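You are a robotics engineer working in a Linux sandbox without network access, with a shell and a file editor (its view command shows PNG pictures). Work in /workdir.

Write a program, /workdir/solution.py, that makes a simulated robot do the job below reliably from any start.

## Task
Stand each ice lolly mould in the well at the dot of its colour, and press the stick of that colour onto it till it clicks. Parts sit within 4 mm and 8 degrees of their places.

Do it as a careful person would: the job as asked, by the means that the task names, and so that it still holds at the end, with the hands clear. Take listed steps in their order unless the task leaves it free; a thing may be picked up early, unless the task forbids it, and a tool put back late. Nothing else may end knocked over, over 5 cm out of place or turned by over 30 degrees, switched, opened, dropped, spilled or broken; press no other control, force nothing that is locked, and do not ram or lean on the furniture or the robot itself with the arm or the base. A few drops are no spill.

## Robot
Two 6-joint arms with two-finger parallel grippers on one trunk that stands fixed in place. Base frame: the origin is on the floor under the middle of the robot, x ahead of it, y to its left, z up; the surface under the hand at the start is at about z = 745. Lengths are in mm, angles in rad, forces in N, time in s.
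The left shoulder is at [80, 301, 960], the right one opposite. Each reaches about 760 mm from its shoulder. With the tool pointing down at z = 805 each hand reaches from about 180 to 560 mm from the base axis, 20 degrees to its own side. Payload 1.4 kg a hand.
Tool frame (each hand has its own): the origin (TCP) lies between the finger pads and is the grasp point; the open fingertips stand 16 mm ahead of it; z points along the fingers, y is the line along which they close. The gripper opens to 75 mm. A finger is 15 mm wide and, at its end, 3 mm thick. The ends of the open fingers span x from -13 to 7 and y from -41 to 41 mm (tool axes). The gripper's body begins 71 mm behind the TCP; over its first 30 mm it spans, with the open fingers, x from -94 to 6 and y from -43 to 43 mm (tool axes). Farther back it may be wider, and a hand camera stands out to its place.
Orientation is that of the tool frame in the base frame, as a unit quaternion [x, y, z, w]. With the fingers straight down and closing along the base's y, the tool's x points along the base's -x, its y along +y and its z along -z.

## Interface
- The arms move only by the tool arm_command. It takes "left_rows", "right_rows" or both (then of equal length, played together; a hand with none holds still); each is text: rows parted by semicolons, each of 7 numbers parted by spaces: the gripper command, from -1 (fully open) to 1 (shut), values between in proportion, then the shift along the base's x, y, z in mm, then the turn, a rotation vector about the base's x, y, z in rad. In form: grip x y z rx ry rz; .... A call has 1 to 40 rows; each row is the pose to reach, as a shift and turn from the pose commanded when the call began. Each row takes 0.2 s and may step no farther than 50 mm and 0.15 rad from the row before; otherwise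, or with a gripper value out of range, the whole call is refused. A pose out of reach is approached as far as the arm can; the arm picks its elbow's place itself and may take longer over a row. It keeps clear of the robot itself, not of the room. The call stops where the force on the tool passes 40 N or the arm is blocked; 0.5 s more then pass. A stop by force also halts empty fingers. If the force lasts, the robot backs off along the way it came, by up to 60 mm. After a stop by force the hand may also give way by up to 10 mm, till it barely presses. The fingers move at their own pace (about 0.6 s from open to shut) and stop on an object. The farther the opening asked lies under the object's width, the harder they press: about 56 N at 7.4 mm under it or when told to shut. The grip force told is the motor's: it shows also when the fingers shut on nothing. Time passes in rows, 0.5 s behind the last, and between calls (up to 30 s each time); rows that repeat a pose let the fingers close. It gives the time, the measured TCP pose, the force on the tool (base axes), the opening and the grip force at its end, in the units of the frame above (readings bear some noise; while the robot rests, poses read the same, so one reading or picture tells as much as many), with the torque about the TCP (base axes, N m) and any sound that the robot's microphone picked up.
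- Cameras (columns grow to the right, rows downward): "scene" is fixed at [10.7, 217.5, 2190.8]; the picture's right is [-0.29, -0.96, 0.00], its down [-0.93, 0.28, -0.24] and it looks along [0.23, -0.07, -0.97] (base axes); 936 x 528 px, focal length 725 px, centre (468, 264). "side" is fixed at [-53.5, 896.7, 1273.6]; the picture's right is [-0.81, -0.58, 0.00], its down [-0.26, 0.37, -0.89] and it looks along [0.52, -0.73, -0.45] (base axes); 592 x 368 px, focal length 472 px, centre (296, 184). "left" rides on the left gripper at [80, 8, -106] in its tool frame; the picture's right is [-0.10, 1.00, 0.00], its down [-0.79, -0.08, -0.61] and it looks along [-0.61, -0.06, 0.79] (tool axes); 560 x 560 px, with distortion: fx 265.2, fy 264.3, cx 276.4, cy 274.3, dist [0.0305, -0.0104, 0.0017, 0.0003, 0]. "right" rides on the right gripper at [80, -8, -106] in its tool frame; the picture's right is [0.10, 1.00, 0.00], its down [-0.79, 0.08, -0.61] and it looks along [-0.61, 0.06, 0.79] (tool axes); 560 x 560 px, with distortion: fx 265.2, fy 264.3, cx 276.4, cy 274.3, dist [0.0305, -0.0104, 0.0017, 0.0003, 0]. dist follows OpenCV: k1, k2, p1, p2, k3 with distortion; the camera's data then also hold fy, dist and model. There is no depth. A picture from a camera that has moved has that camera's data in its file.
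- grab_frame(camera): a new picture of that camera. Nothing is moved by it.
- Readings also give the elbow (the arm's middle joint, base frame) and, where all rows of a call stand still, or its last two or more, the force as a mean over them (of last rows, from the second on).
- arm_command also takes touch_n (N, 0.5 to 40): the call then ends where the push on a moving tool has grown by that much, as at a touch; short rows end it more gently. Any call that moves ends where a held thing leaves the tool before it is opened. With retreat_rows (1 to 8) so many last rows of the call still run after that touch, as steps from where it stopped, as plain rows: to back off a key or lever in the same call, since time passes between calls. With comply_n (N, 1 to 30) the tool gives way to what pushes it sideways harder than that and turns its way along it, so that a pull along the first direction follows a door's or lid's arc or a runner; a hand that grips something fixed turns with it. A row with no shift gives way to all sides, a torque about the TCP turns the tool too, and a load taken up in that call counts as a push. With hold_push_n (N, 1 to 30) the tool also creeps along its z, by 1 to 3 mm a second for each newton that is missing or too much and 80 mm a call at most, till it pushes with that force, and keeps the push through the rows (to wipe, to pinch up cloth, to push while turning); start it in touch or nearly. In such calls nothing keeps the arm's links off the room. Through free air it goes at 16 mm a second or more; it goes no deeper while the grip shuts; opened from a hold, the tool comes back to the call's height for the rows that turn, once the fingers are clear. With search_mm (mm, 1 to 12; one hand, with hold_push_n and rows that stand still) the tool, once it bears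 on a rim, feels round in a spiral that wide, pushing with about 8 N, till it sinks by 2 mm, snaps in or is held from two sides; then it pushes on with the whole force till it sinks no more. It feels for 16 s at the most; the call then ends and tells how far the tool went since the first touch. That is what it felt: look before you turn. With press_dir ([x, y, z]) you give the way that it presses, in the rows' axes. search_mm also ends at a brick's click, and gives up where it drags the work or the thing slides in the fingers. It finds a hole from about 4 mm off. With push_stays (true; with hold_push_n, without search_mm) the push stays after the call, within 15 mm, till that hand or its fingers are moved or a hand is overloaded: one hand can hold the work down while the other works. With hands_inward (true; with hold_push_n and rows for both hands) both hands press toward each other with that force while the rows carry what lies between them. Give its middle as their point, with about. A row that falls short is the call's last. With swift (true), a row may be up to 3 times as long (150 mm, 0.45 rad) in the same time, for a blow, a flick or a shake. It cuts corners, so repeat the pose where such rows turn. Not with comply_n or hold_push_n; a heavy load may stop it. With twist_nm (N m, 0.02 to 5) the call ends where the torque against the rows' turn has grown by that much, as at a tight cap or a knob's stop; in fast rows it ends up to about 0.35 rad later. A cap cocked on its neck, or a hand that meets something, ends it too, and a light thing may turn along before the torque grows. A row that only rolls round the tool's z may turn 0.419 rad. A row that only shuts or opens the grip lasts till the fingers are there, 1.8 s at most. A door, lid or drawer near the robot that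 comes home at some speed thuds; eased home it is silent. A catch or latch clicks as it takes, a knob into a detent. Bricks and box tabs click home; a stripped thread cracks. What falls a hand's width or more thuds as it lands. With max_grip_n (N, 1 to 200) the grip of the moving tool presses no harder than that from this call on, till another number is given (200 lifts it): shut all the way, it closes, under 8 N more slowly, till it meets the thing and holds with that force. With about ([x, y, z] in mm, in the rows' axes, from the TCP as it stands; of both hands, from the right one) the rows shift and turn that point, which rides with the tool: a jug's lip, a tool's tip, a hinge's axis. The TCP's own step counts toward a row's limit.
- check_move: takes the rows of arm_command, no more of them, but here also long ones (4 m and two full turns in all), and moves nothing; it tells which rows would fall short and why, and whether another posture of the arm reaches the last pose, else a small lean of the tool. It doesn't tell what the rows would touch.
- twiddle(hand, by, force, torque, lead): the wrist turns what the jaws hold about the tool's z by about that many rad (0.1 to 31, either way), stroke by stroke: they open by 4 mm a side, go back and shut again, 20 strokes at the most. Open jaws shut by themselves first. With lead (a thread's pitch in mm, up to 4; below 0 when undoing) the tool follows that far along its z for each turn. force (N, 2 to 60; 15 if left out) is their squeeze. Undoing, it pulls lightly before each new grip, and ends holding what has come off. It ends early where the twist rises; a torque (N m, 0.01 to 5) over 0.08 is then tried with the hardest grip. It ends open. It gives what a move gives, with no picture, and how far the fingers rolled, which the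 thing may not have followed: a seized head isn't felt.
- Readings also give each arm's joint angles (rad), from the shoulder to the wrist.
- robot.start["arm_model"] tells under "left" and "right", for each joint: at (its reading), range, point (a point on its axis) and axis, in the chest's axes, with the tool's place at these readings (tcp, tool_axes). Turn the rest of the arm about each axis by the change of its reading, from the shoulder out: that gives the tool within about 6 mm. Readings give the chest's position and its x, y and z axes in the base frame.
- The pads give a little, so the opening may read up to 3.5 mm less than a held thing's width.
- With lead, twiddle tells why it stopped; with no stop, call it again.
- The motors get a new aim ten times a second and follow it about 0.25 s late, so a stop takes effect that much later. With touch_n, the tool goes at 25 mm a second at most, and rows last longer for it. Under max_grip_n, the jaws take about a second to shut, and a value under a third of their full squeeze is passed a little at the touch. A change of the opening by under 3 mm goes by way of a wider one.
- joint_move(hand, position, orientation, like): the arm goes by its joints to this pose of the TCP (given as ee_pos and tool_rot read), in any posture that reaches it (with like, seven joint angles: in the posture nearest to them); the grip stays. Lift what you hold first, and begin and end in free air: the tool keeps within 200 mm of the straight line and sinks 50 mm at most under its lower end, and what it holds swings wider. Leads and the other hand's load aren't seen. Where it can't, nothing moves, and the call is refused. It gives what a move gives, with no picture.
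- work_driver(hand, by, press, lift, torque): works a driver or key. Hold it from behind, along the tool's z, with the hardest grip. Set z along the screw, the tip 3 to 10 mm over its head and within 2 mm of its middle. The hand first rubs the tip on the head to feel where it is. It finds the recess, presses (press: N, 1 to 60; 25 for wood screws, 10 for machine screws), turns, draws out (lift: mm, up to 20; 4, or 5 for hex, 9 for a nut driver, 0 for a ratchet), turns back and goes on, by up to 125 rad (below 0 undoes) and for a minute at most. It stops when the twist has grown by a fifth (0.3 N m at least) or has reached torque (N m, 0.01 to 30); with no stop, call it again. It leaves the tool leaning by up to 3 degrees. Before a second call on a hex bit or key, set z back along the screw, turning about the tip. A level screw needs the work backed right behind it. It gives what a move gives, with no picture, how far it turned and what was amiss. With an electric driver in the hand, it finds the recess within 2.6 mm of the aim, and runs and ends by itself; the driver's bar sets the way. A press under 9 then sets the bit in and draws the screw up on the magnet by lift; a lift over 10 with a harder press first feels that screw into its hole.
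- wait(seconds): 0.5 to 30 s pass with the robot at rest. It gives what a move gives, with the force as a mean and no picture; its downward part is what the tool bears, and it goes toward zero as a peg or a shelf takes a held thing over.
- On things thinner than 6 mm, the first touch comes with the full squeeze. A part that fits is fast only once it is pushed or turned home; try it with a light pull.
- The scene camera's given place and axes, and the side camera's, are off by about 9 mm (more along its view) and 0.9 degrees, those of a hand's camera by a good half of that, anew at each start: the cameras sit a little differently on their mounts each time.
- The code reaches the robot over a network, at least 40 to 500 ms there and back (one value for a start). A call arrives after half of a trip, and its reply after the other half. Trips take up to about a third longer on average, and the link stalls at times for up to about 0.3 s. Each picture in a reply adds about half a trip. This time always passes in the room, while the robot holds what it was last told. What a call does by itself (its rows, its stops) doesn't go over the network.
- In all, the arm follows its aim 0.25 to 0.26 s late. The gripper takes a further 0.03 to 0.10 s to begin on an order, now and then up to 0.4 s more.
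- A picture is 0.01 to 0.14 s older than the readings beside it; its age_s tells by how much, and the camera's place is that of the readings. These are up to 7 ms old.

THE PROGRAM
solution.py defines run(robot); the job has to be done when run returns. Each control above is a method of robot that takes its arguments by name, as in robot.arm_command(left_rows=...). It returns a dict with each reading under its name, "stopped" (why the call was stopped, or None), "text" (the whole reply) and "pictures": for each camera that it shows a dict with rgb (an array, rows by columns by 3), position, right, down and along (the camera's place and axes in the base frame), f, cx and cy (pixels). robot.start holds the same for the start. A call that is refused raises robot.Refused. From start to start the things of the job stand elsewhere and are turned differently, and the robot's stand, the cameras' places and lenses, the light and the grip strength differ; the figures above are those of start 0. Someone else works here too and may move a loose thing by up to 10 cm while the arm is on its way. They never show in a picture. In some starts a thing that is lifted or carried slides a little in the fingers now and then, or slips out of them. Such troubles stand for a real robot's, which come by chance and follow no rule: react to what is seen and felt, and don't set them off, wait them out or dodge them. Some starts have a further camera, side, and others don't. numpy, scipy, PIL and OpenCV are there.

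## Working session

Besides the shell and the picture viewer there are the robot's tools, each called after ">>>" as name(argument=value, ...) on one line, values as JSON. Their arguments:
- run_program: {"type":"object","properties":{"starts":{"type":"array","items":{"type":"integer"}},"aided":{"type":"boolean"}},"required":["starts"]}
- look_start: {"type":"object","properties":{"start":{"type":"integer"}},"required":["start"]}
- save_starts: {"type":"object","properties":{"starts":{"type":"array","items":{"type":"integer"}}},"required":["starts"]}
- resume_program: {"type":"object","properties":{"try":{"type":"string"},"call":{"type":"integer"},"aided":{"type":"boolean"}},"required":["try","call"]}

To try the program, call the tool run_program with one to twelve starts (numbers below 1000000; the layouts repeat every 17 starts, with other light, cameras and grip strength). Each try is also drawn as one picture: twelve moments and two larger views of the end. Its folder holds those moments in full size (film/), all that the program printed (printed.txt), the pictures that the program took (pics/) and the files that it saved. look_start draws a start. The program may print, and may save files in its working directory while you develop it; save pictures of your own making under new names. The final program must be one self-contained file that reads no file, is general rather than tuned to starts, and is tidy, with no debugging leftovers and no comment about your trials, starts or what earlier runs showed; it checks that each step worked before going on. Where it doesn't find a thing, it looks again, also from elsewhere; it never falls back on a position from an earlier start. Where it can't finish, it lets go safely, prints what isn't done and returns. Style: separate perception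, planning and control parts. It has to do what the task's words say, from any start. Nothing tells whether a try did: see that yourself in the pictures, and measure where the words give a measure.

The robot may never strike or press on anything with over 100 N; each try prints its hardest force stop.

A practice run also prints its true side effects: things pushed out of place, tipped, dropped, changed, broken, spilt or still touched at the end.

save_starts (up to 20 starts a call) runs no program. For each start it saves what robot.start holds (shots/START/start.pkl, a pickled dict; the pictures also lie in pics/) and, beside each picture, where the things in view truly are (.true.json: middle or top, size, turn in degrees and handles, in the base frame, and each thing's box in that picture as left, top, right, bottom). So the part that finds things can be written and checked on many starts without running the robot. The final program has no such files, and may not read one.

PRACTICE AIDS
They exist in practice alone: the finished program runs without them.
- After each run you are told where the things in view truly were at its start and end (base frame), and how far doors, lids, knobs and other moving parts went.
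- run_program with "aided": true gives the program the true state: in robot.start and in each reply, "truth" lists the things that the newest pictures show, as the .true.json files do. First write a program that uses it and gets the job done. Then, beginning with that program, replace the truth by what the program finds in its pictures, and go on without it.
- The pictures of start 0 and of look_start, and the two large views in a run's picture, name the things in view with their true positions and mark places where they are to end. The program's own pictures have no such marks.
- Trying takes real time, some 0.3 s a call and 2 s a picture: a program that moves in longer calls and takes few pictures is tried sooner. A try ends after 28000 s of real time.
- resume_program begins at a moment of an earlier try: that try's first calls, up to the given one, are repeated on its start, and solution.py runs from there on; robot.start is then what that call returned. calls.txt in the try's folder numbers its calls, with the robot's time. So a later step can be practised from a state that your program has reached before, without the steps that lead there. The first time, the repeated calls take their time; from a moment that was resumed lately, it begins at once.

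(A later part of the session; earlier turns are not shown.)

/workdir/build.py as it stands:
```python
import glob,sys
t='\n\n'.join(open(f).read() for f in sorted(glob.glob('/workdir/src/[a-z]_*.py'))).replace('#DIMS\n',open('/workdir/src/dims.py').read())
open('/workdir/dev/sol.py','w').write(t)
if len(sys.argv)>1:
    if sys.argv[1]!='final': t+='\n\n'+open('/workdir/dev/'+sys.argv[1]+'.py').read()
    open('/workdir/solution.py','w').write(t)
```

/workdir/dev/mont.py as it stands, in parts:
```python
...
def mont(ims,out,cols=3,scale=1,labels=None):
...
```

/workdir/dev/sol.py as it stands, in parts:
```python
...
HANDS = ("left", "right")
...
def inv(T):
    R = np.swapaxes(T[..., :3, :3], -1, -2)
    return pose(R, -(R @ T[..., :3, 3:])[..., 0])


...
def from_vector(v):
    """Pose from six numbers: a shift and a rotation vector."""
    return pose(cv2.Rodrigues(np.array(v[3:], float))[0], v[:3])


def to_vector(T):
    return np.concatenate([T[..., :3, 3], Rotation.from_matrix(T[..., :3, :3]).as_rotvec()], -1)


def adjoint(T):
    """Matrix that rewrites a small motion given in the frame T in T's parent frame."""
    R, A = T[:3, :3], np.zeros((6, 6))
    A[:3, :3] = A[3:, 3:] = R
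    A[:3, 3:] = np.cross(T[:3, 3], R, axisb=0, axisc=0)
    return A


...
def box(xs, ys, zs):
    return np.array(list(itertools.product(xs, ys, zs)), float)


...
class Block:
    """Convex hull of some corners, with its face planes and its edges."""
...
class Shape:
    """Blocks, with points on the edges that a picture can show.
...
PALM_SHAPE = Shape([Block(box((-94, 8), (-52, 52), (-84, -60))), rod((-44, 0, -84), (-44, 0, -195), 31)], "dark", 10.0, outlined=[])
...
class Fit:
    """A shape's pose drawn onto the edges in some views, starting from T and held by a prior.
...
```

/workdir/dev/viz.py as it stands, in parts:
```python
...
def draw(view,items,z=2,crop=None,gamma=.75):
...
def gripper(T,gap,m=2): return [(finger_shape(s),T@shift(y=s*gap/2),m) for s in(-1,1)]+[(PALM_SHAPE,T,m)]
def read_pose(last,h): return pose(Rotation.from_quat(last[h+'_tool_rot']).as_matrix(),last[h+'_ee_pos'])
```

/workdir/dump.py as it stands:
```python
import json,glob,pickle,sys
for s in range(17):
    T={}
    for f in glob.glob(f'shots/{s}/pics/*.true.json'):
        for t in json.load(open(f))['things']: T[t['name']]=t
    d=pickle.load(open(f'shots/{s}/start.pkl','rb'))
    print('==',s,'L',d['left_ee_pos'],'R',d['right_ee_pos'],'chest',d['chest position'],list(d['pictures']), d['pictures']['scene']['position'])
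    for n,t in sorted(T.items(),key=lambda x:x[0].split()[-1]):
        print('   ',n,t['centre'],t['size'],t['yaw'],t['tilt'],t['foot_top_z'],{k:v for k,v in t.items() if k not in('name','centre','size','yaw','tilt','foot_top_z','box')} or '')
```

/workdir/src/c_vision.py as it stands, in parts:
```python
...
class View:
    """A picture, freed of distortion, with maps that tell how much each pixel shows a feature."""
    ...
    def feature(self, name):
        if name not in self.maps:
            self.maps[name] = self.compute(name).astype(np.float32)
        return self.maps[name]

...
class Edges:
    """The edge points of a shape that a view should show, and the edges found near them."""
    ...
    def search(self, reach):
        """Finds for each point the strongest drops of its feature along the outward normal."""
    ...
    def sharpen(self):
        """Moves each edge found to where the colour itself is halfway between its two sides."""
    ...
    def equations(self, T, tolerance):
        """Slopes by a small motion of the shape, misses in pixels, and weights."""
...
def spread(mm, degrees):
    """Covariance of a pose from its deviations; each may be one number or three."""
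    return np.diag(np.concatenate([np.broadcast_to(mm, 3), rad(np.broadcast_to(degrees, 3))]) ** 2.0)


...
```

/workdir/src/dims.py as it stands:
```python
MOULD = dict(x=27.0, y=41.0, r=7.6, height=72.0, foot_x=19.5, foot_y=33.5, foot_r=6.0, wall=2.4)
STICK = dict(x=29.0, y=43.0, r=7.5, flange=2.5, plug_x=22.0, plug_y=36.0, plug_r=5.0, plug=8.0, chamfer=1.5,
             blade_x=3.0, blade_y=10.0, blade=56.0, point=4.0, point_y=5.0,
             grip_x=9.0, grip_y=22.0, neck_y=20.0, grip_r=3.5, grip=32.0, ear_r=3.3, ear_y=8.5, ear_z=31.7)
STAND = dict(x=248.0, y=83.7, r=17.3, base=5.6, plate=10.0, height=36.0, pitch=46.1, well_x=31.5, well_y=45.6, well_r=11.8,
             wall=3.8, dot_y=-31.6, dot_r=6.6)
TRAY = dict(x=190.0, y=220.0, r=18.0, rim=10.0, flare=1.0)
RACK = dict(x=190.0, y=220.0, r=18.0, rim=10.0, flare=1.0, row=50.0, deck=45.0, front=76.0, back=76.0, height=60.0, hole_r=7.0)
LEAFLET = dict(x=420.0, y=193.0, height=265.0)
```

```bash
cd /workdir; cat dev/viz.py dev/bot1.py dev/mont.py dev/ba.py dev/t4.py; python3 dump.py | head -150
```

```text
import sys,pickle,time
sys.path.insert(0,'/workdir/dev')
from sol import *
from mont import mont
np.set_printoptions(precision=2,suppress=True,linewidth=170)
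def true_pose(t):
    n=t['name'];T=pose(p=t['centre'])@turn(2,rad(t['yaw']))
    if 'stick' in n: return T@shift(z=10.5)
    if 'leaflet' in n: return T@shift(0,-t['size'][1]/2,-t['size'][2]/2)
    return T@shift(z=-t['size'][2]/2)
def shape_of(n):
    for k,s in(('mould',MOULD_SHAPE),('stick',STICK_SHAPE),('stand',STAND_SHAPE),('teal',TRAY_SHAPE),('grey',RACK_SHAPE),('leaflet',LEAFLET_SHAPE)):
        if k in n: return s
def truth(s):
    import glob,json
    T={}
    for k in (s%17,s%17+17):
      for f in glob.glob(f'/workdir/shots/{k}/pics/*.true.json'):
        for t in json.load(open(f))['things']: T[t['name']]=t
    return T
def draw(view,items,z=2,crop=None,gamma=.75):
    im=cv2.resize((255*(view.rgb/255.)**gamma).astype(np.uint8),None,fx=z,fy=z,interpolation=cv2.INTER_CUBIC)
    for it in items:
        if isinstance(it,Fit):
            for e in it.edges:
                if e.view is not view: continue
                w=e.equations(it.pose,2.5)[2]
                for p,k in zip(view.project(carry(it.pose,e.points))[0],w): cv2.circle(im,tuple(((p+.5)*z*8-4).astype(int)),8,(0,255,255) if k>.4 else(255,0,255),-1,cv2.LINE_AA,3)
        else:
            sh,T=it[:2]
            if len(sh.points): P=Edges(view,sh,T,'red',it[2] if len(it)>2 and isinstance(it[2],list) else []).pixels
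            else: P=view.project(carry(T,np.vstack([points_along(a,b,4) for bl in sh.blocks for a,b,_,_ in bl.edges])))[0]
            for p in P:
                if np.abs(p).max()<5000: cv2.circle(im,tuple(((p+.5)*z*8-4).astype(int)),8,(255,255,255) if len(it)<4 else it[3],-1,cv2.LINE_AA,3)
    if crop is not None:
        c,r=crop;c=((np.array(c)+.5)*z).astype(int);r=int(r*z);im=cv2.copyMakeBorder(im,r,r,r,r,0);c=np.clip(c,0,[im.shape[1]-2*r,im.shape[0]-2*r]);im=im[c[1]:c[1]+2*r,c[0]:c[0]+2*r]
    return im
def gripper(T,gap,m=2): return [(finger_shape(s),T@shift(y=s*gap/2),m) for s in(-1,1)]+[(PALM_SHAPE,T,m)]
def read_pose(last,h): return pose(Rotation.from_quat(last[h+'_tool_rot']).as_matrix(),last[h+'_ee_pos'])
import sys,time,pickle
sys.path.insert(0,'/workdir/dev')
from kin import *
np.set_printoptions(precision=2,suppress=True,linewidth=150)
class Bot:
    def __init__(s,robot):
        s.r=robot;s.last=robot.start;s.grip={'left':-1,'right':-1};s.log=[];s.moves=[]
        s.cmd={h:s.pose(h) for h in SIDE}
    def pose(s,h): return pose(Rotation.from_quat(s.last[h+'_tool_rot']).as_matrix(),s.last[h+'_ee_pos'])
    def q(s,h): return joints(h,s.last[h+'_joint angles'])
    def jm(s,h,T):
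        s.last=s.r.joint_move(hand=h,position=T[:3,3].tolist(),orientation=Rotation.from_matrix(T[:3,:3]).as_quat().tolist(),like=raw_joints(h,ik(h,T)[0]))
        s.cmd[h]=T;s.rec(h)
    def rec(s,h): s.moves.append(dict(h=h,cmd=s.cmd[h].copy(),last={k:v for k,v in s.last.items() if k not in('pictures','truth')}))
    def rows(s,h,Ts,**k):
        C=s.cmd[h]
        rows=[[s.grip[h],*(T[:3,3]-C[:3,3]),*rotvec(T[:3,:3]@C[:3,:3].T)] for T in Ts]
        s.last=s.r.arm_command(**{h+'_rows':';'.join(' '.join('%.5f'%v for v in r) for r in rows)},**k)
        s.cmd[h]=Ts[-1];s.rec(h)
        if s.last['stopped']: print('STOP',s.last['stopped'])
    def go(s,h,T,hold=1,n=1,**k):
        a0=ik(h,s.cmd[h])[0];a1,m=ik(h,T)
        if m<0: print('unreachable',m,a1);return False
        while True:
            Ts=fk(h,a0+(a1-a0)*np.linspace(0,1,n+1)[:,None])
            if max(np.linalg.norm(np.diff(Ts[:,:3,3],axis=0),axis=1).max()/48,np.linalg.norm(rotvec(Ts[1:,:3,:3]@Ts[:-1,:3,:3].transpose(0,2,1)),axis=1).max()/.14)<=1:break
            n+=1
        Ts=list(Ts[1:])+[Ts[-1]]*hold
        for i in range(0,len(Ts),18): s.rows(h,Ts[i:i+18],**k)
        return True
    def snap(s,c,tag=''):
        r=s.r.grab_frame(camera=c)
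        s.log.append(dict(tag=tag,cam=c,pic=r['pictures'][c],truth=r.get('truth'),move=len(s.moves),last={k:v for k,v in s.last.items() if k!='pictures'}))
        return r
    def save(s): pickle.dump((s.log,s.moves),open('log.pkl','wb'))
import sys
from PIL import Image,ImageDraw
def mont(ims,out,cols=3,scale=1,labels=None):
    ims=[(Image.open(i) if isinstance(i,str) else Image.fromarray(i)).convert('RGB') for i in ims]
    ims=[i.resize((int(i.width*scale),int(i.height*scale)),Image.LANCZOS) for i in ims]
    w=max(i.width for i in ims);h=max(i.height for i in ims)
    W=Image.new('RGB',(w*min(cols,len(ims)),h*((len(ims)+cols-1)//cols)))
    for k,i in enumerate(ims):
        if labels: ImageDraw.Draw(i).text((3,3),str(labels[k]),fill=(255,0,255))
        W.paste(i,((k%cols)*w,(k//cols)*h))
    W.save(out)
from viz import *
from scipy.spatial import cKDTree
def ba(make,d,obs,sig,iters=4,minsup=.5,reaches=(5,3)):
    """obs: list of dict(view,T,colour,bodies)"""
    d0=dict(d);keys=[k for k in d if sig.get(k,3)>0]
    for it in range(iters):
        sh=make(d);D=[]
        for k in keys:
            s2=make({**d,k:d[k]+.02});j=cKDTree(np.c_[s2.points,s2.outward]).query(np.c_[sh.points,sh.outward])[1];dp=s2.points[j]-sh.points
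            dp-=sh.tangents*(dp*sh.tangents).sum(1,keepdims=True);dp/=.02;dp[np.linalg.norm(dp,axis=1)>4]=0;D.append(dp)
        D=np.array(D);H=np.diag([1/sig.get(k,3)**2 for k in keys]);g=H@np.array([d0[k]-d[k] for k in keys]);S=[];R=[]
        for o in obs:
            f=Fit([o['view']],sh,o['T'],spread(20,8),o.get('colour'),o.get('bodies',()),reaches=reaches);o['T']=f.pose;o['fit']=f
            if f.support<minsup or f.count<40: continue
            e=f.edges[0];J,m,w=e.equations(f.pose,2);K=np.einsum('kni,ni->nk',D[:,e.index],J[:,:3]);S.append(f.support);R.append(np.sqrt((w*m*m).sum()/w.sum()))
            A=J.T@(J*w[:,None])+np.eye(6)*1e-3;B=J.T@(K*w[:,None]);X=np.linalg.solve(A,B)
            H+=K.T@(K*w[:,None])-B.T@X;g+=K.T@(w*m)-X.T@(J.T@(w*m))
        st=np.linalg.solve(H,g)
        d={**d,**{k:float(d[k]+np.clip(x,-1.5,1.5)) for k,x in zip(keys,st)}}
    print(len(S),'sup %.2f rms %.2f'%(np.mean(S),np.mean(R)),{k:round(v,2) for k,v in d.items()})
    return d
def light(v):
    for k in('smooth','hsv','wood'): v.__dict__.pop(k,None)
    v.maps.clear()
def calviews(s,h):
    L,M=pickle.load(open(f'/workdir/runs/005_start{s}/log.pkl','rb'));out=[]
    for l in L:
        if l['cam']==h and l['tag']=='cal':
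            v=View(h,l['pic']);v.robot=gripper(read_pose(l['last'],h),75,4);v.l=l;out.append(v)
    return out
def best_fit(v,sh,T,colour=None,bodies=(),n=6):
    rng=np.random.default_rng(0);best=None
    for k in range(n):
        f=Fit([v],sh,T@from_vector(rng.normal(size=6)*[10,10,5,0,0,.03]*(k>0)),spread(12,3),colour,bodies,reaches=(25,14,8,4,3))
        if best is None or f.support>best.support: best=f
    return best
from viz import *
from scipy.optimize import least_squares
rec=pickle.load(open('calrec.pkl','rb'))
def mount(h):
    s=SIDE[h];A=np.array([[-.0995*s,.995,0],[-.79,-.079*s,-.61],[-.607,-.061*s,.792]]).T
    return pose(Rotation.from_matrix(A).as_matrix(),(80,8*s,-106))
MASS=[(1,(0,0,132),1.2),(2,(120,0,50),.9),(3,(30,0,-50),.45),(4,(0,0,0),.35),(5,(0,0,-50),.65)]
def torque(h,a):
    F=link_frames(h,a);t=np.zeros(6)
    for k,c,m in MASS:
        p=carry(F[k],np.array([c],float))[0]
        for j in range(k+1): t[j]+=np.cross(p-F[j][:3,3],[0,0,-9.81*m])@F[j][:3,JOINT_AXES[j]]/1000
    return t
for (s,h),R in rec.items():
    L,M=pickle.load(open(f'/workdir/runs/005_start{s}/log.pkl','rb'))
    R=[r for r in R if r['sup']>.69]
    A=[inverse(h,read_pose(r['last'],h))[0] for r in R];tq=np.array([torque(h,a) for a in A])
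    lag=np.array([inverse(h,M[r['move']-1]['cmd'])[0]-a for r,a in zip(R,A)]);sg=np.tanh(lag/.003)
    if s==0: print('mount',to_vector(inv(mount(h))@inv(read_pose(R[0]['last'],h))@R[0]['cam']),np.mean([to_vector(inv(read_pose(r['last'],h))@r['cam']) for r in R],0)*[1,1,1,1000,1000,1000])
    def res(x,use,full=False):
        o=[]
        for r,a,t,g in zip(R,A,tq,sg):
            d=x[:6]+use[0]*x[6:12]*t+use[1]*x[12:18]*g+use[2]*x[30:36]*np.tanh(t/.1)
            C=forward(h,a+d)@mount(h)@from_vector(x[18:24]);e=to_vector(inv(C@r['rel'])@r['T']@from_vector(x[24:30]))
            o.append(e/[.7,.7,.7,.006,.004,.004])
        if full: return np.array(o)*[.7,.7,.7,.006*57,.004*57,.004*57]
        return np.r_[np.ravel(o),x[:18]/.05,x[18:24]/[4,4,4,.01,.01,.01],x[24:30]/[2,2,6,.01,.01,.015],x[30:]/.03]
    for use in((0,0,0),(1,0,0),(1,1,0),(1,1,1)):
        f=least_squares(res,np.zeros(36),args=(use,),x_scale=np.r_[[.01]*18,[1,1,1,.01,.01,.01]*2,[.01]*6],loss='soft_l1',f_scale=2);x=f.x
        print(s,h,len(R),use,'rms',res(x,use,True).std(0))
        if use[1]: print('   off',x[:6]*1000,'sag',x[6:12]*1000,'lash',x[12:18]*1000,'\n   gl',x[30:]*1000,'mount',x[18:21],x[21:24]*57,'obj',x[24:27])
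print(tq.mean(0),tq.std(0))
== 0 L [276.8, 317.6, 1007.1] R [309.2, -376.0, 963.7] chest [-0.2, 0.1, 960.0] ['scene', 'right', 'left', 'side'] [  10.7  217.5 2190.8]
    red lolly mould [561.0, 514.0, 785.0] [27.0, 41.0, 72.0] -86.0 0 [749.0, 821.0] 
    orange lolly mould [354.0, 552.0, 781.0] [27.0, 41.0, 72.0] -132.0 0 [745.0, 817.0] 
    yellow lolly mould [561.0, 456.0, 785.0] [27.0, 41.0, 72.0] -88.0 0 [749.0, 821.0] 
    green lolly mould [379.0, 318.0, 781.0] [27.0, 41.0, 72.0] -61.0 0 [745.0, 817.0] 
    blue lolly mould [337.0, 403.0, 781.0] [27.0, 41.0, 72.0] 46.0 0 [745.0, 817.0] 
    white lolly stand [525.0, 227.0, 763.0] [248.0, 84.0, 36.0] -82.0 0 [745.0, 781.0] 
    red lolly stick [436.0, 26.0, 766.0] [29.0, 43.0, 91.0] -74.0 106 [739.0, 792.0] 
    orange lolly stick [568.0, -48.0, 802.0] [29.0, 43.0, 91.0] -90.0 0 [757.0, 848.0] 
    yellow lolly stick [429.0, -72.0, 773.0] [29.0, 43.0, 91.0] 84.0 109 [735.0, 812.0] 
    green lolly stick [336.0, -22.0, 762.0] [29.0, 43.0, 91.0] 79.0 106 [735.0, 789.0] 
    blue lolly stick [568.0, 2.0, 802.0] [29.0, 43.0, 91.0] -90.0 0 [757.0, 848.0] 
    teal tray [511.0, 485.0, 751.0] [190.0, 220.0, 12.0] -90.0 0 [745.0, 757.0] 
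== 1 L [300.0, 300.1, 1028.3] R [308.9, -374.9, 964.0] chest [0.1, 0.1, 960.0] ['scene', 'right', 'left', 'side'] [ 173.1  229.  1902.1]
    red lolly mould [537.0, 520.0, 785.0] [27.0, 41.0, 72.0] 178.0 0 [749.0, 821.0] 
    orange lolly mould [432.0, 657.0, 781.0] [27.0, 41.0, 72.0] 13.0 0 [745.0, 817.0] 
    yellow lolly mould [577.0, 429.0, 785.0] [27.0, 41.0, 72.0] 79.0 0 [749.0, 821.0] 
    green lolly mould [435.0, 431.0, 785.0] [27.0, 41.0, 72.0] -136.0 0 [749.0, 821.0] 
    blue lolly mould [364.0, 524.0, 781.0] [27.0, 41.0, 72.0] -33.0 0 [745.0, 817.0] 
    white lolly stand [513.0, 223.0, 763.0] [248.0, 84.0, 36.0] -50.0 0 [745.0, 781.0] 
    red lolly stick [420.0, -50.0, 764.0] [29.0, 43.0, 91.0] 1.0 93 [747.0, 781.0] 
    orange lolly stick [588.0, -83.0, 766.0] [29.0, 43.0, 91.0] -61.0 106 [739.0, 792.0] 
    yellow lolly stick [587.0, -149.0, 762.0] [29.0, 43.0, 91.0] 176.0 106 [735.0, 789.0] 
    green lolly stick [420.0, 36.0, 766.0] [29.0, 43.0, 91.0] 124.0 106 [739.0, 792.0] 
    blue lolly stick [561.0, 0.0, 802.0] [29.0, 43.0, 91.0] -90.0 0 [757.0, 848.0] 
    teal tray [516.0, 468.0, 751.0] [190.0, 220.0, 12.0] -89.0 0 [745.0, 757.0] 
    grey tray [511.0, -25.0, 775.0] [190.0, 220.0, 60.0] -90.0 0 [745.0, 805.0] 
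== 2 L [276.8, 439.8, 993.5] R [300.5, -146.0, 987.8] chest [-0.2, 0.2, 960.1] ['scene', 'right', 'left', 'side'] [   3.6   90.1 2242.7]
    red lolly mould [551.0, 282.0, 785.0] [27.0, 41.0, 72.0] 80.0 0 [749.0, 821.0] 
    orange lolly mould [529.0, 422.0, 781.0] [27.0, 41.0, 72.0] 79.0 0 [745.0, 817.0] 
    yellow lolly mould [561.0, 206.0, 785.0] [27.0, 41.0, 72.0] -88.0 0 [749.0, 821.0] 
    green lolly mould [344.0, 154.0, 781.0] [27.0, 41.0, 72.0] -27.0 0 [745.0, 817.0] 
    blue lolly mould [492.0, 291.0, 785.0] [27.0, 41.0, 72.0] 93.0 0 [749.0, 821.0] 
    white lolly stand [500.0, -12.0, 763.0] [248.0, 84.0, 36.0] -115.0 0 [745.0, 781.0] 
    red lolly stick [326.0, -312.0, 757.0] [29.0, 43.0, 91.0] 180.0 76 [732.0, 782.0] 
    orange lolly stick [610.0, -542.0, 762.0] [29.0, 43.0, 91.0] 96.0 106 [735.0, 789.0] 
    yellow lolly stick [505.0, -345.0, 771.0] [29.0, 43.0, 91.0] -138.0 94 [746.0, 796.0] 
    green lolly stick [363.0, -292.0, 762.0] [29.0, 43.0, 91.0] 104.0 103 [738.0, 786.0] 
    blue lolly stick [561.0, -250.0, 802.0] [29.0, 43.0, 91.0] -90.0 0 [757.0, 848.0] 
    grey tray [511.0, -275.0, 775.0] [190.0, 220.0, 60.0] -90.0 0 [745.0, 805.0] 
    teal tray [511.0, 235.0, 751.0] [190.0, 220.0, 12.0] -90.0 0 [745.0, 757.0] 
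== 3 L [336.0, 262.9, 988.8] R [304.3, -383.4, 962.7] chest [0.0, 0.0, 959.9] ['scene', 'right', 'left', 'side'] [ 428.9  432.5 1816.1]
    ice lolly leaflet [744.0, 180.0, 878.0] [420.0, 193.0, 265.0] -90.0 0 [745.0, 1010.0] 
    red lolly mould [574.0, 509.0, 785.0] [27.0, 41.0, 72.0] 177.0 0 [749.0, 821.0] 
    orange lolly mould [334.0, 498.0, 781.0] [27.0, 41.0, 72.0] -107.0 0 [745.0, 817.0] 
    yellow lolly mould [565.0, 452.0, 785.0] [27.0, 41.0, 72.0] 169.0 0 [749.0, 821.0] 
    green lolly mould [436.0, 372.0, 785.0] [27.0, 41.0, 72.0] 55.0 0 [749.0, 821.0] 
    blue lolly mould [481.0, 441.0, 785.0] [27.0, 41.0, 72.0] -97.0 0 [749.0, 821.0] 
    white lolly stand [486.0, 231.0, 763.0] [248.0, 84.0, 36.0] 177.0 0 [745.0, 781.0] 
    red lolly stick [459.0, -84.0, 802.0] [29.0, 43.0, 91.0] -95.0 0 [757.0, 848.0] 
    orange lolly stick [602.0, -92.0, 766.0] [29.0, 43.0, 91.0] 40.0 106 [739.0, 792.0] 
    yellow lolly stick [412.0, -110.0, 766.0] [29.0, 43.0, 91.0] -172.0 106 [739.0, 792.0] 
    green lolly stick [575.0, 119.0, 762.0] [29.0, 43.0, 91.0] 34.0 106 [735.0, 788.0] 
    blue lolly stick [555.0, 23.0, 762.0] [29.0, 43.0, 91.0] -160.0 106 [735.0, 789.0] 
    teal tray [511.0, 435.0, 751.0] [190.0, 220.0, 12.0] -90.0 0 [745.0, 757.0] 
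    grey tray [508.0, -88.0, 775.0] [190.0, 220.0, 60.0] -94.0 0 [745.0, 805.0] 
== 4 L [252.6, 476.1, 964.7] R [273.7, -447.8, 1012.5] chest [0.0, -0.1, 960.1] ['scene', 'right', 'left', 'side'] [ 306.4  116.2 1897.4]
    red lolly mould [561.0, 364.0, 785.0] [27.0, 41.0, 72.0] -86.0 0 [749.0, 821.0] 
    orange lolly mould [426.0, 449.0, 781.0] [27.0, 41.0, 72.0] -9.0 0 [745.0, 817.0] 
    yellow lolly mould [545.0, 259.0, 785.0] [27.0, 41.0, 72.0] -85.0 0 [749.0, 821.0] 
    green lolly mould [464.0, 228.0, 781.0] [27.0, 41.0, 72.0] 91.0 0 [745.0, 817.0] 
    blue lolly mould [357.0, 342.0, 781.0] [27.0, 41.0, 72.0] 91.0 0 [745.0, 817.0] 
    white lolly stand [487.0, 71.0, 763.0] [248.0, 84.0, 36.0] 97.0 0 [745.0, 781.0] 
    red lolly stick [461.0, -175.0, 802.0] [29.0, 43.0, 91.0] -90.0 0 [757.0, 848.0] 
    orange lolly stick [789.0, -245.0, 762.0] [29.0, 43.0, 91.0] -19.0 106 [735.0, 788.0] 
    yellow lolly stick [333.0, -374.0, 762.0] [29.0, 43.0, 91.0] -140.0 106 [735.0, 788.0] 
    green lolly stick [420.0, -98.0, 768.0] [29.0, 43.0, 91.0] -155.0 100 [741.0, 795.0] 
    blue lolly stick [561.0, -150.0, 802.0] [29.0, 43.0, 91.0] -90.0 0 [757.0, 848.0] 
    teal tray [511.0, 335.0, 751.0] [190.0, 220.0, 12.0] -90.0 0 [745.0, 757.0] 
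    grey tray [511.0, -175.0, 775.0] [190.0, 220.0, 60.0] -90.0 0 [745.0, 805.0] 
== 5 L [207.7, 513.6, 1018.7] R [299.4, -399.7, 1001.1] chest [0.1, -0.1, 959.8] ['scene', 'right', 'left', 'side'] [ 139.5   44.7 1853.6]
    red lolly mould [586.0, 479.0, 785.0] [27.0, 41.0, 72.0] 175.0 0 [749.0, 821.0] 
    orange lolly mould [417.0, 521.0, 785.0] [27.0, 41.0, 72.0] 99.0 0 [749.0, 821.0] 
    yellow lolly mould [559.0, 406.0, 785.0] [27.0, 41.0, 72.0] 76.0 0 [749.0, 821.0] 
    green lolly mould [375.0, 360.0, 781.0] [27.0, 41.0, 72.0] -170.0 0 [745.0, 817.0] 
    blue lolly mould [476.0, 393.0, 785.0] [27.0, 41.0, 72.0] -132.0 0 [749.0, 821.0] 
    white lolly stand [516.0, 180.0, 763.0] [248.0, 84.0, 36.0] -90.0 0 [745.0, 781.0] 
    red lolly stick [461.0, -75.0, 802.0] [29.0, 43.0, 91.0] -90.0 0 [757.0, 848.0] 
    orange lolly stick [526.0, -352.0, 762.0] [29.0, 43.0, 91.0] -91.0 106 [735.0, 788.0] 
    yellow lolly stick [490.0, -142.0, 802.0] [29.0, 43.0, 91.0] -176.0 8 [754.0, 849.0] 
    green lolly stick [493.0, -6.0, 766.0] [29.0, 43.0, 91.0] 94.0 106 [739.0, 792.0] 
    blue lolly stick [610.0, -26.0, 766.0] [29.0, 43.0, 91.0] 180.0 76 [741.0, 791.0] 
    teal tray [493.0, 446.0, 751.0] [190.0, 220.0, 12.0] -86.0 0 [745.0, 757.0] 
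== 6 L [180.1, 527.9, 964.7] R [309.8, -370.6, 963.8] chest [-0.1, -0.1, 959.9] ['scene', 'right', 'left', 'side'] [ 104.7  238.7 1887.9]
    red lolly mould [553.0, 552.0, 785.0] [27.0, 41.0, 72.0] -76.0 0 [749.0, 821.0] 
    orange lolly mould [472.0, 694.0, 781.0] [27.0, 41.0, 72.0] -151.0 0 [745.0, 817.0] 
    yellow lolly mould [540.0, 412.0, 785.0] [27.0, 41.0, 72.0] 21.0 0 [749.0, 821.0] 
    green lolly mould [441.0, 427.0, 785.0] [27.0, 41.0, 72.0] -45.0 0 [749.0, 821.0] 
    blue lolly mould [461.0, 485.0, 785.0] [27.0, 41.0, 72.0] -93.0 0 [749.0, 821.0] 
    white lolly stand [506.0, 244.0, 763.0] [248.0, 84.0, 36.0] -44.0 0 [745.0, 781.0] 
    red lolly stick [423.0, -27.0, 766.0] [29.0, 43.0, 91.0] -140.0 106 [739.0, 792.0] 
    orange lolly stick [560.0, -110.0, 802.0] [29.0, 43.0, 91.0] 24.0 5 [754.0, 849.0] 
    yellow lolly stick [491.0, -106.0, 770.0] [29.0, 43.0, 91.0] -118.0 108 [735.0, 806.0] 
    green lolly stick [427.0, 52.0, 764.0] [29.0, 43.0, 91.0] 40.0 91 [748.0, 779.0] 
    blue lolly stick [589.0, 19.0, 766.0] [29.0, 43.0, 91.0] 30.0 106 [739.0, 792.0] 
    teal tray [511.0, 485.0, 751.0] [190.0, 220.0, 12.0] -90.0 0 [745.0, 757.0] 
    grey tray [511.0, -25.0, 775.0] [190.0, 220.0, 60.0] -90.0 0 [745.0, 805.0] 
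== 7 L [170.1, 534.0, 963.5] R [312.4, -360.1, 963.9] chest [0.0, 0.1, 960.1] ['scene', 'right', 'left', 'side'] [ 367.6  182.6 1886.7]
    red lolly mould [562.0, 581.0, 785.0] [27.0, 41.0, 72.0] -126.0 0 [749.0, 821.0] 
    orange lolly mould [487.0, 586.0, 785.0] [27.0, 41.0, 72.0] -166.0 0 [749.0, 821.0] 
    yellow lolly mould [561.0, 506.0, 785.0] [27.0, 41.0, 72.0] -88.0 0 [749.0, 821.0] 
    green lolly mould [461.0, 478.0, 785.0] [27.0, 41.0, 72.0] -81.0 0 [749.0, 821.0] 
    blue lolly mould [360.0, 608.0, 781.0] [27.0, 41.0, 72.0] -164.0 0 [745.0, 817.0] 
    white lolly stand [484.0, 257.0, 763.0] [248.0, 84.0, 36.0] -35.0 0 [745.0, 781.0] 
    red lolly stick [372.0, 86.0, 762.0] [29.0, 43.0, 91.0] -85.0 106 [735.0, 788.0] 
    orange lolly stick [718.0, -156.0, 762.0] [29.0, 43.0, 91.0] -70.0 106 [735.0, 789.0] 
    yellow lolly stick [508.0, -99.0, 758.0] [29.0, 43.0, 91.0] -105.0 79 [735.0, 781.0] 
    green lolly stick [426.0, 83.0, 764.0] [29.0, 43.0, 91.0] -86.0 91 [748.0, 779.0] 
    blue lolly stick [601.0, 105.0, 769.0] [29.0, 43.0, 91.0] 107.0 101 [739.0, 799.0] 
    teal tray [511.0, 535.0, 751.0] [190.0, 220.0, 12.0] -90.0 0 [745.0, 757.0] 
== 8 L [224.6, 502.8, 966.3] R [292.0, -415.8, 964.2] chest [-0.0, 0.1, 959.8] ['scene', 'right', 'left', 'side'] [ 243.3  155.1 1845.1]
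    red lolly mould [649.0, 409.0, 785.0] [27.0, 41.0, 72.0] -84.0 0 [749.0, 821.0] 
    orange lolly mould [511.0, 493.0, 785.0] [27.0, 41.0, 72.0] -97.0 0 [749.0, 821.0] 
    yellow lolly mould [574.0, 372.0, 785.0] [27.0, 41.0, 72.0] 134.0 0 [749.0, 821.0] 
    green lolly mould [471.0, 288.0, 781.0] [27.0, 41.0, 72.0] 3.0 0 [745.0, 817.0] 
    blue lolly mould [472.0, 414.0, 785.0] [27.0, 41.0, 72.0] 55.0 0 [749.0, 821.0] 
    white lolly stand [558.0, 174.0, 763.0] [248.0, 84.0, 36.0] -93.0 0 [745.0, 781.0] 
    red lolly stick [363.0, -162.0, 762.0] [29.0, 43.0, 91.0] 160.0 106 [735.0, 789.0] 
    orange lolly stick [645.0, -153.0, 764.0] [29.0, 43.0, 91.0] -148.0 91 [748.0, 779.0] 
    yellow lolly stick [403.0, -281.0, 762.0] [29.0, 43.0, 91.0] 31.0 106 [735.0, 789.0] 
    green lolly stick [467.0, -15.0, 768.0] [29.0, 43.0, 91.0] 155.0 107 [737.0, 799.0] 
    blue lolly stick [638.0, -60.0, 766.0] [29.0, 43.0, 91.0] -42.0 106 [739.0, 792.0] 
    teal tray [561.0, 435.0, 751.0] [190.0, 220.0, 12.0] -90.0 0 [745.0, 757.0] 
== 9 L [275.5, 189.4, 1018.9] R [299.6, -400.1, 962.9] chest [-0.3, -0.1, 960.0] ['scene', 'right', 'left', 'side'] [  26.2  310.  2163.9]
    red lolly mould [731.0, 484.0, 781.0] [27.0, 41.0, 72.0] 175.0 0 [745.0, 817.0] 
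    orange lolly mould [432.0, 510.0, 785.0] [27.0, 41.0, 72.0] -1.0 0 [749.0, 821.0] 
    yellow lolly mould [534.0, 405.0, 785.0] [27.0, 41.0, 72.0] 125.0 0 [749.0, 821.0] 
    green lolly mould [444.0, 382.0, 785.0] [27.0, 41.0, 72.0] 91.0 0 [749.0, 821.0] 
    blue lolly mould [412.0, 437.0, 785.0] [27.0, 41.0, 72.0] -87.0 0 [749.0, 821.0] 
    white lolly stand [501.0, 185.0, 763.0] [248.0, 84.0, 36.0] -95.0 0 [745.0, 781.0] 
    red lolly stick [461.0, -75.0, 802.0] [29.0, 43.0, 91.0] -90.0 0 [757.0, 848.0] 
    orange lolly stick [601.0, -178.0, 762.0] [29.0, 43.0, 91.0] 63.0 106 [735.0, 789.0] 
    yellow lolly stick [239.0, -67.0, 762.0] [29.0, 43.0, 91.0] 151.0 106 [735.0, 789.0] 
    green lolly stick [497.0, 9.0, 772.0] [29.0, 43.0, 91.0] 117.0 108 [735.0, 808.0] 
    blue lolly stick [604.0, -89.0, 766.0] [29.0, 43.0, 91.0] 1.0 106 [739.0, 792.0] 
    teal tray [462.0, 441.0, 751.0] [190.0, 220.0, 12.0] -84.0 0 [745.0, 757.0] 
    grey tray [511.0, -75.0, 775.0] [190.0, 220.0, 60.0] -90.0 0 [745.0, 805.0] 
== 10 L [310.2, 281.8, 1030.4] R [297.8, -406.5, 964.2] chest [0.1, -0.2, 959.9] ['scene', 'right', 'left', 'side'] [ 551.1  129.9 1880.1]
    red lolly mould [568.0, 434.0, 785.0] [27.0, 41.0, 72.0] -86.0 0 [749.0, 821.0] 
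    orange lolly mould [507.0, 579.0, 781.0] [27.0, 41.0, 72.0] -91.0 0 [745.0, 817.0] 
    yellow lolly mould [610.0, 382.0, 785.0] [27.0, 41.0, 72.0] -104.0 0 [749.0, 821.0] 
    green lolly mould [505.0, 321.0, 785.0] [27.0, 41.0, 72.0] -143.0 0 [749.0, 821.0] 
    blue lolly mould [370.0, 478.0, 781.0] [27.0, 41.0, 72.0] -13.0 0 [745.0, 817.0] 
    white lolly stand [516.0, 130.0, 763.0] [248.0, 84.0, 36.0] -90.0 0 [745.0, 781.0] 
    red lolly stick [430.0, -131.0, 766.0] [29.0, 43.0, 91.0] -136.0 106 [739.0, 792.0] 
    orange lolly stick [561.0, -150.0, 802.0] [29.0, 43.0, 91.0] -90.0 0 [757.0, 848.0] 
    yellow lolly stick [324.0, -287.0, 762.0] [29.0, 43.0, 91.0] -115.0 106 [735.0, 789.0] 
    green lolly stick [371.0, -48.0, 762.0] [29.0, 43.0, 91.0] -74.0 106 [735.0, 788.0] 
    blue lolly stick [559.0, -42.0, 802.0] [29.0, 43.0, 91.0] 127.0 4 [755.0, 849.0] 
    teal tray [521.0, 373.0, 751.0] [190.0, 220.0, 12.0] -89.0 0 [745.0, 757.0] 
```

View /workdir/start0/pics/000_side.png

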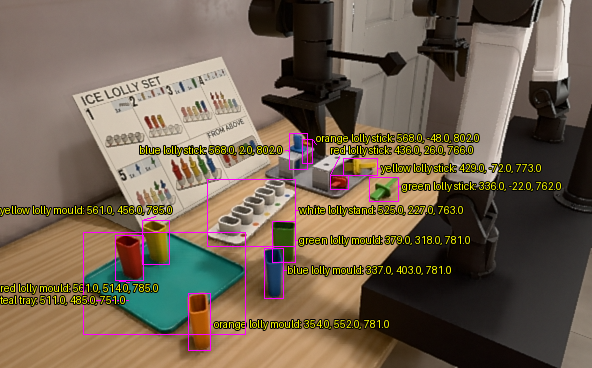

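View /workdir/start0/pics/000_scene.png

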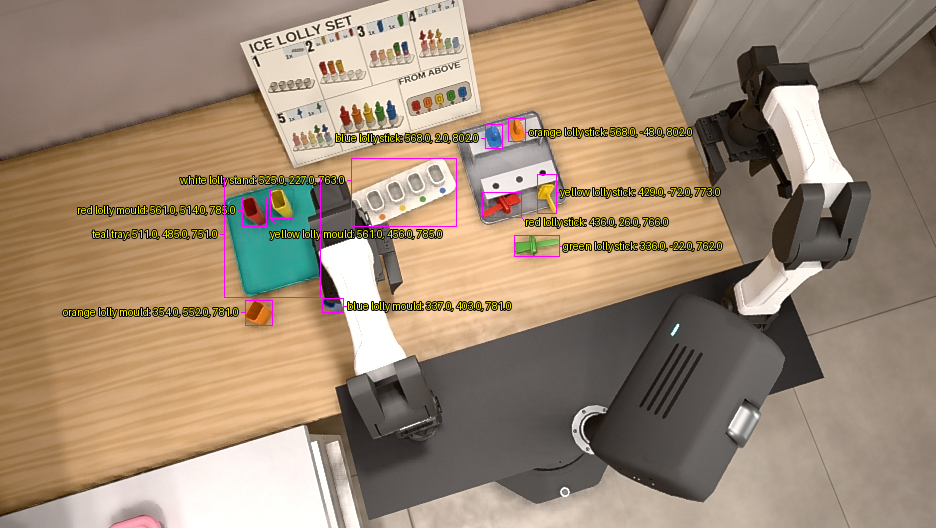

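```bash
cd /workdir; python3 - <<'E'
import re
s=open('src/dims.py').read()
a=s.index('STICK');b=s.index('STAND')
s=s[:a]+'''STICK = dict(x=29.1, y=42.9, r=8.6, flange=2.75, plug_x=21.7, plug_y=34.8, plug_r=5.3, plug=6.0, chamfer=1.5,
             blade_x=3.6, blade_y=11.85, blade=54.6, point=3.9, point_y=7.7,
             grip_x=10.6, grip_y=23.5, neck_y=18.7, grip_r=2.4, grip=36.5, ear_r=4.2, ear_y=8.6, ear_z=34.5)
'''+s[b:]
open('src/dims.py','w').write(s)
E
sed -i 's/shift(z=10.5)/shift(z=9)/' dev/viz.py; python3 build.py; cd dev; cat > t6.py <<'E'
from viz import *
ims=[]
for s in (0,3,7):
    st=pickle.load(open(f'/workdir/shots/{s}/start.pkl','rb'))
    for h in HANDS:
        v=View(h,st['pictures'][h]);T=read_pose(st,h)
        im=draw(v,[(a,b) for a,b,_ in gripper(T,75)[:2]],z=2,gamma=.5)
        ims.append(im[460:1120,200:920])
mont(ims,'/workdir/v/a.png',3,.8)
E
python3 t6.py
```

```text
(no output)
```

View /workdir/v/a.png

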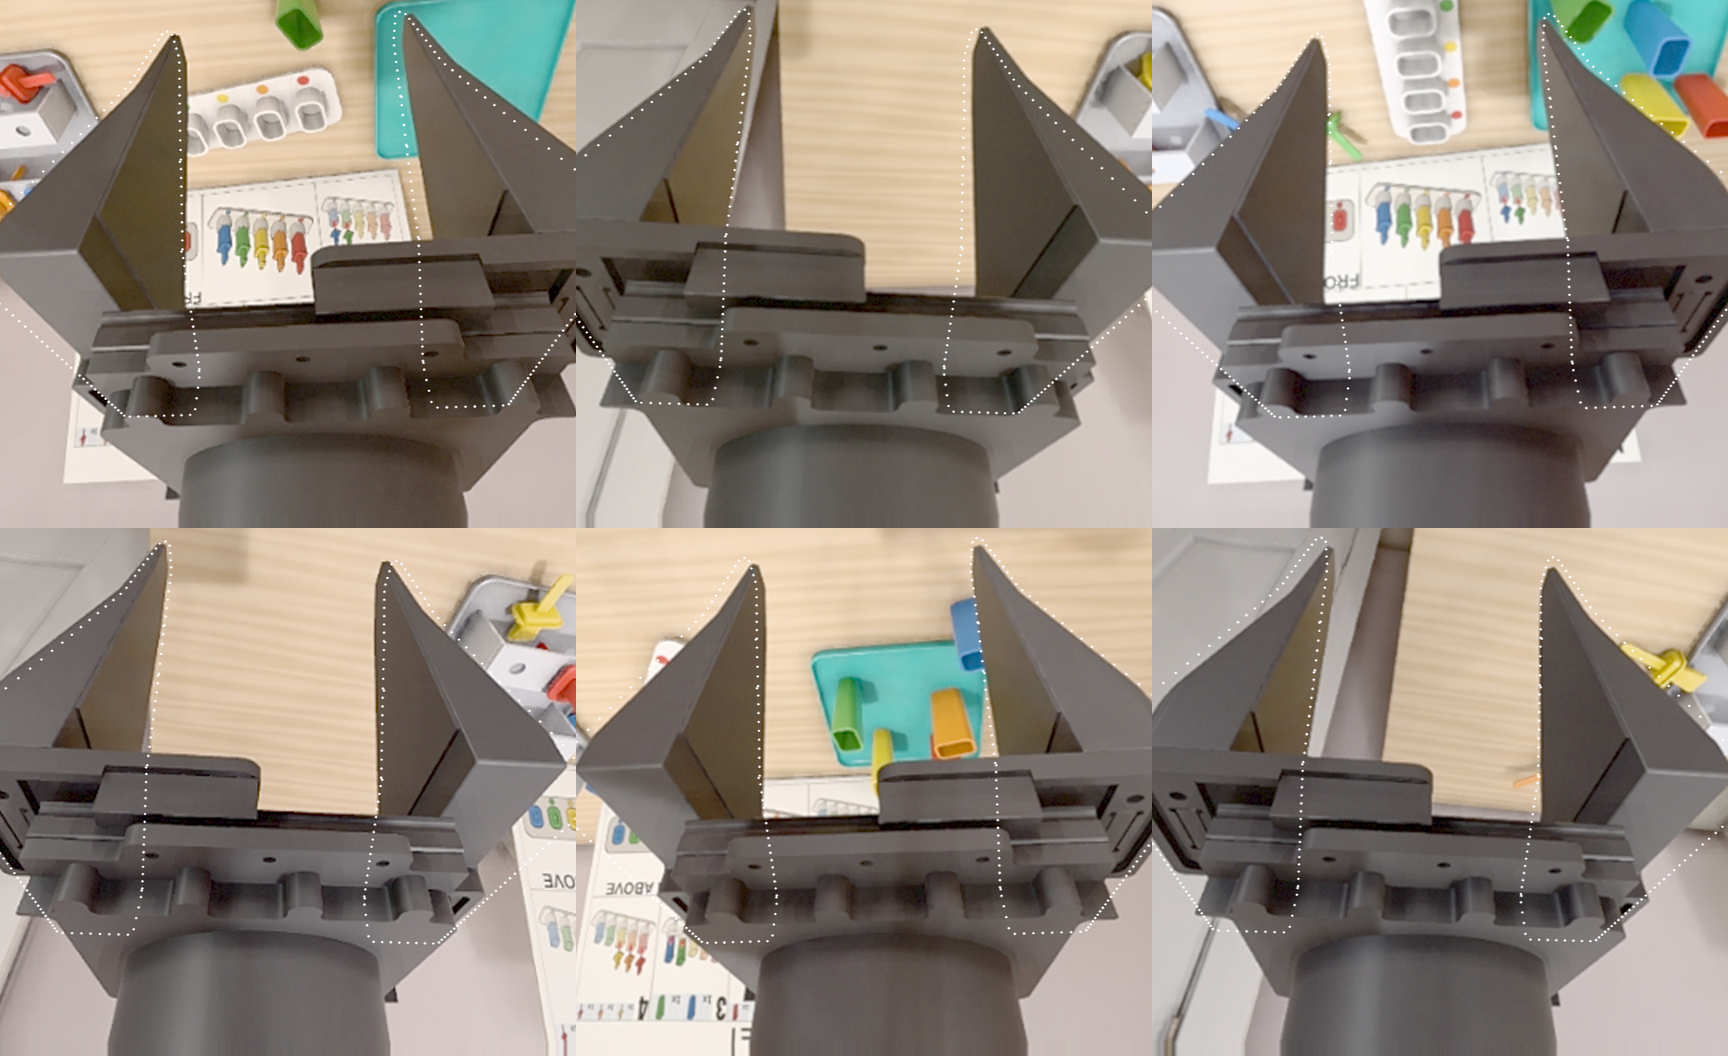

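```bash
cd /workdir/dev; cat > t7.py <<'E'
from viz import *
from scipy.spatial import cKDTree
from ba import light
MOUNT={'left':from_vector([79.5,7.7,-105.3,-0.4968,-0.5475,1.6022]),'right':from_vector([79.6,-7.85,-106.0,-0.5334,-0.4838,1.4150])}
Z=(16,10,0,-12,-24,-34)
d=dict(x16=-5,x10=-11,x0=-18,**{'x-12':-29,'x-24':-41,'x-34':-52},t16=2.5,t10=3.5,t0=5,**{'t-12':6.5,'t-24':10,'t-34':15},f16=5,f10=6,f0=6.5,**{'f-12':6.5,'f-24':6.5,'f-34':6.5},b=0.)
sig={k:(2 if k[0]!='f' else 1) for k in d};sig['b']=.2;sig['f16']=1
def make(d,gap):
    B=[]
    for s in(-1,1):
        sec=[box((d[f'x{z}'],d[f'f{z}']),(s*(gap/2+d['b']),s*(gap/2+d[f't{z}'])),[z]) for z in Z]
        B+=[Block(a,b) for a,b in zip(sec,sec[1:])]+[Block(sec[-1],box((-94,7),(s*gap/2,s*(gap/2+24)),[-55]))]
    return Shape(B,'dark',2.0,outlined=[b for i,b in enumerate(B) if i%6!=5])
G=[]
def mk(h,pic):
    v=View(h,pic);v.pose=MOUNT[h].copy();v.feature('dark');v.smooth;v.__dict__.pop('hsv');v.rgb=v.rgb;return v
for s in range(34):
    st=pickle.load(open(f'/workdir/shots/{s}/start.pkl','rb'))
    for h in HANDS: G.append(dict(h=h,T=np.eye(4),obs=[(mk(h,st['pictures'][h]),75)],n=(s,h)))
for s in(0,14,17):
    L,M=pickle.load(open(f'/workdir/runs/005_start{s}/log.pkl','rb'))
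    for g in G:
        if g['n'][0]==s: g['obs']+=[(mk(l['cam'],l['pic']),round(l['last'][l['cam']+'_finger_gap'],1)) for l in L if l['tag']=='gap' and l['cam']==g['h'] and l['last'][l['cam']+'_finger_gap']>8]
print([ (g['n'],[o[1] for o in g['obs']]) for g in G if len(g['obs'])>1])
keys=list(d);d0=dict(d);palm=[(PALM_SHAPE,np.eye(4),3)]
def prior(h):
    A=adjoint(MOUNT[h]);return A@spread(4,.45)@A.T
for it in range(6):
    cache={}
    def get(gap):
        if gap not in cache:
            sh=make(d,gap);D=[]
            for k in keys:
                s2=make({**d,k:d[k]+.02},gap);j=cKDTree(np.c_[s2.points,s2.outward]).query(np.c_[sh.points,sh.outward])[1];dp=s2.points[j]-sh.points
                dp-=sh.tangents*(dp*sh.tangents).sum(1,keepdims=True);dp/=.02;dp[np.linalg.norm(dp,axis=1)>4]=0;D.append(dp)
            cache[gap]=sh,np.array(D)
        return cache[gap]
    H=np.diag([1/sig[k]**2 for k in keys]);gr=H@np.array([d0[k]-d[k] for k in keys]);S=[];R=[]
    for g in G:
        C=prior(g['h']);f=Fit([g['obs'][0][0]],get(75)[0],g['T'],C,None,palm,reaches=(18,10,5,3) if it<2 else(5,3),prior=np.eye(4))
        if len(g['obs'])==1 or it<2: g['T']=f.pose
        g['f']=f;A=np.linalg.inv(C);a=A@to_vector(inv(g['T']));B=np.zeros((6,len(keys)))
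        if f.support<.5: continue
        for v,gap in g['obs']:
            sh,D=get(gap);e=Edges(v,sh,g['T'],None,palm);e.search(4);e.sharpen();J,m,w=e.equations(g['T'],2);K=np.einsum('kni,ni->nk',D[:,e.index],J[:,:3]);S.append(w.mean());R.append(np.sqrt((w*m*m).sum()/w.sum()))
            A=A+J.T@(J*w[:,None]);a=a+J.T@(w*m);B+=J.T@(K*w[:,None]);H+=K.T@(K*w[:,None]);gr+=K.T@(w*m)
        X=np.linalg.solve(A,B);H-=B.T@X;gr-=X.T@a;g['u']=(np.linalg.solve(A,a),X)
    st=np.linalg.solve(H,gr)
    for g in G:
        if 'u' in g: u,X=g.pop('u');g['T']=g['T']@from_vector(u-X@st)
    d={k:float(d[k]+x) for k,x in zip(keys,st)}
    print(len(S),'sup %.2f rms %.2f'%(np.mean(S),np.mean(R)),{k:round(v,1) for k,v in d.items()})
for h in HANDS:
    E=np.array([to_vector(inv(MOUNT[h])@inv(g['T'])@MOUNT[h]) for g in G if g['h']==h and g['f'].support>.5])*[1,1,1,57,57,57];print(h,len(E),E.mean(0),E.std(0))
print('sup',np.sort([g['f'].support for g in G])[:12],np.sqrt(np.diag(G[0]['f'].covariance))*[1,1,1,57,57,57])
mont([draw(g['obs'][0][0],[g['f']],z=2,gamma=.5)[460:860,200:920] for g in sorted(G,key=lambda g:g['f'].support)[:3]+G[:3]],'/workdir/v/a.png',3,.8)
E
time python3 t7.py
```

```text
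[((0, 'left'), [75, 75.0, 50.1, 25.0, 74.6]), ((0, 'right'), [75, 75.2, 49.8, 24.9, 75.1]), ((14, 'left'), [75, 74.7, 49.9, 25.0, 75.1]), ((14, 'right'), [75, 74.9, 50.3, 25.0, 75.0]), ((17, 'left'), [75, 74.9, 49.9, 25.0, 74.7]), ((17, 'right'), [75, 75.0, 49.8, 25.1, 74.9])]
91 sup 0.72 rms 0.75 {'x16': -5.3, 'x10': -11.0, 'x0': -19.6, 'x-12': -26.9, 'x-24': -34.1, 'x-34': -51.9, 't16': 3.1, 't10': 3.4, 't0': 5.3, 't-12': 7.3, 't-24': 10.7, 't-34': 16.1, 'f16': 4.5, 'f10': 5.8, 'f0': 5.5, 'f-12': 5.7, 'f-24': 7.1, 'f-34': 6.3, 'b': 0.4}
92 sup 0.93 rms 0.29 {'x16': -5.6, 'x10': -11.4, 'x0': -19.9, 'x-12': -27.5, 'x-24': -34.8, 'x-34': -45.8, 't16': 3.2, 't10': 3.5, 't0': 5.4, 't-12': 7.5, 't-24': 11.2, 't-34': 15.6, 'f16': 4.3, 'f10': 5.5, 'f0': 5.3, 'f-12': 5.5, 'f-24': 6.6, 'f-34': 6.5, 'b': 0.5}
92 sup 0.94 rms 0.26 {'x16': -5.7, 'x10': -11.5, 'x0': -20.0, 'x-12': -27.6, 'x-24': -34.9, 'x-34': -45.0, 't16': 3.3, 't10': 3.5, 't0': 5.4, 't-12': 7.5, 't-24': 11.2, 't-34': 15.6, 'f16': 4.2, 'f10': 5.4, 'f0': 5.3, 'f-12': 5.4, 'f-24': 6.5, 'f-34': 6.5, 'b': 0.6}
92 sup 0.94 rms 0.26 {'x16': -5.8, 'x10': -11.5, 'x0': -20.0, 'x-12': -27.6, 'x-24': -35.0, 'x-34': -44.6, 't16': 3.3, 't10': 3.5, 't0': 5.4, 't-12': 7.5, 't-24': 11.2, 't-34': 15.5, 'f16': 4.2, 'f10': 5.4, 'f0': 5.3, 'f-12': 5.4, 'f-24': 6.5, 'f-34': 6.5, 'b': 0.6}
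92 sup 0.94 rms 0.26 {'x16': -5.8, 'x10': -11.5, 'x0': -20.0, 'x-12': -27.6, 'x-24': -35.0, 'x-34': -44.3, 't16': 3.3, 't10': 3.5, 't0': 5.4, 't-12': 7.4, 't-24': 11.2, 't-34': 15.5, 'f16': 4.2, 'f10': 5.4, 'f0': 5.3, 'f-12': 5.4, 'f-24': 6.5, 'f-34': 6.5, 'b': 0.6}
92 sup 0.94 rms 0.26 {'x16': -5.8, 'x10': -11.5, 'x0': -20.0, 'x-12': -27.6, 'x-24': -35.0, 'x-34': -44.3, 't16': 3.3, 't10': 3.5, 't0': 5.4, 't-12': 7.4, 't-24': 11.2, 't-34': 15.5, 'f16': 4.2, 'f10': 5.4, 'f0': 5.3, 'f-12': 5.4, 'f-24': 6.5, 'f-34': 6.5, 'b': 0.6}
left 34 [-0.26  0.45 -2.16 -0.11 -0.03  0.14] [2.93 2.27 5.91 0.26 0.19 0.24]
right 34 [ 0.75  1.33 -0.57 -0.22 -0.04 -0.14] [2.79 2.71 5.76 0.23 0.18 0.3 ]
sup [0.74 0.78 0.79 0.86 0.86 0.87 0.89 0.9  0.91 0.92 0.93 0.95] [0.15 0.17 0.55 0.22 0.28 0.32]
real	0m34.091s
user	0m33.387s
sys	0m0.981s
```

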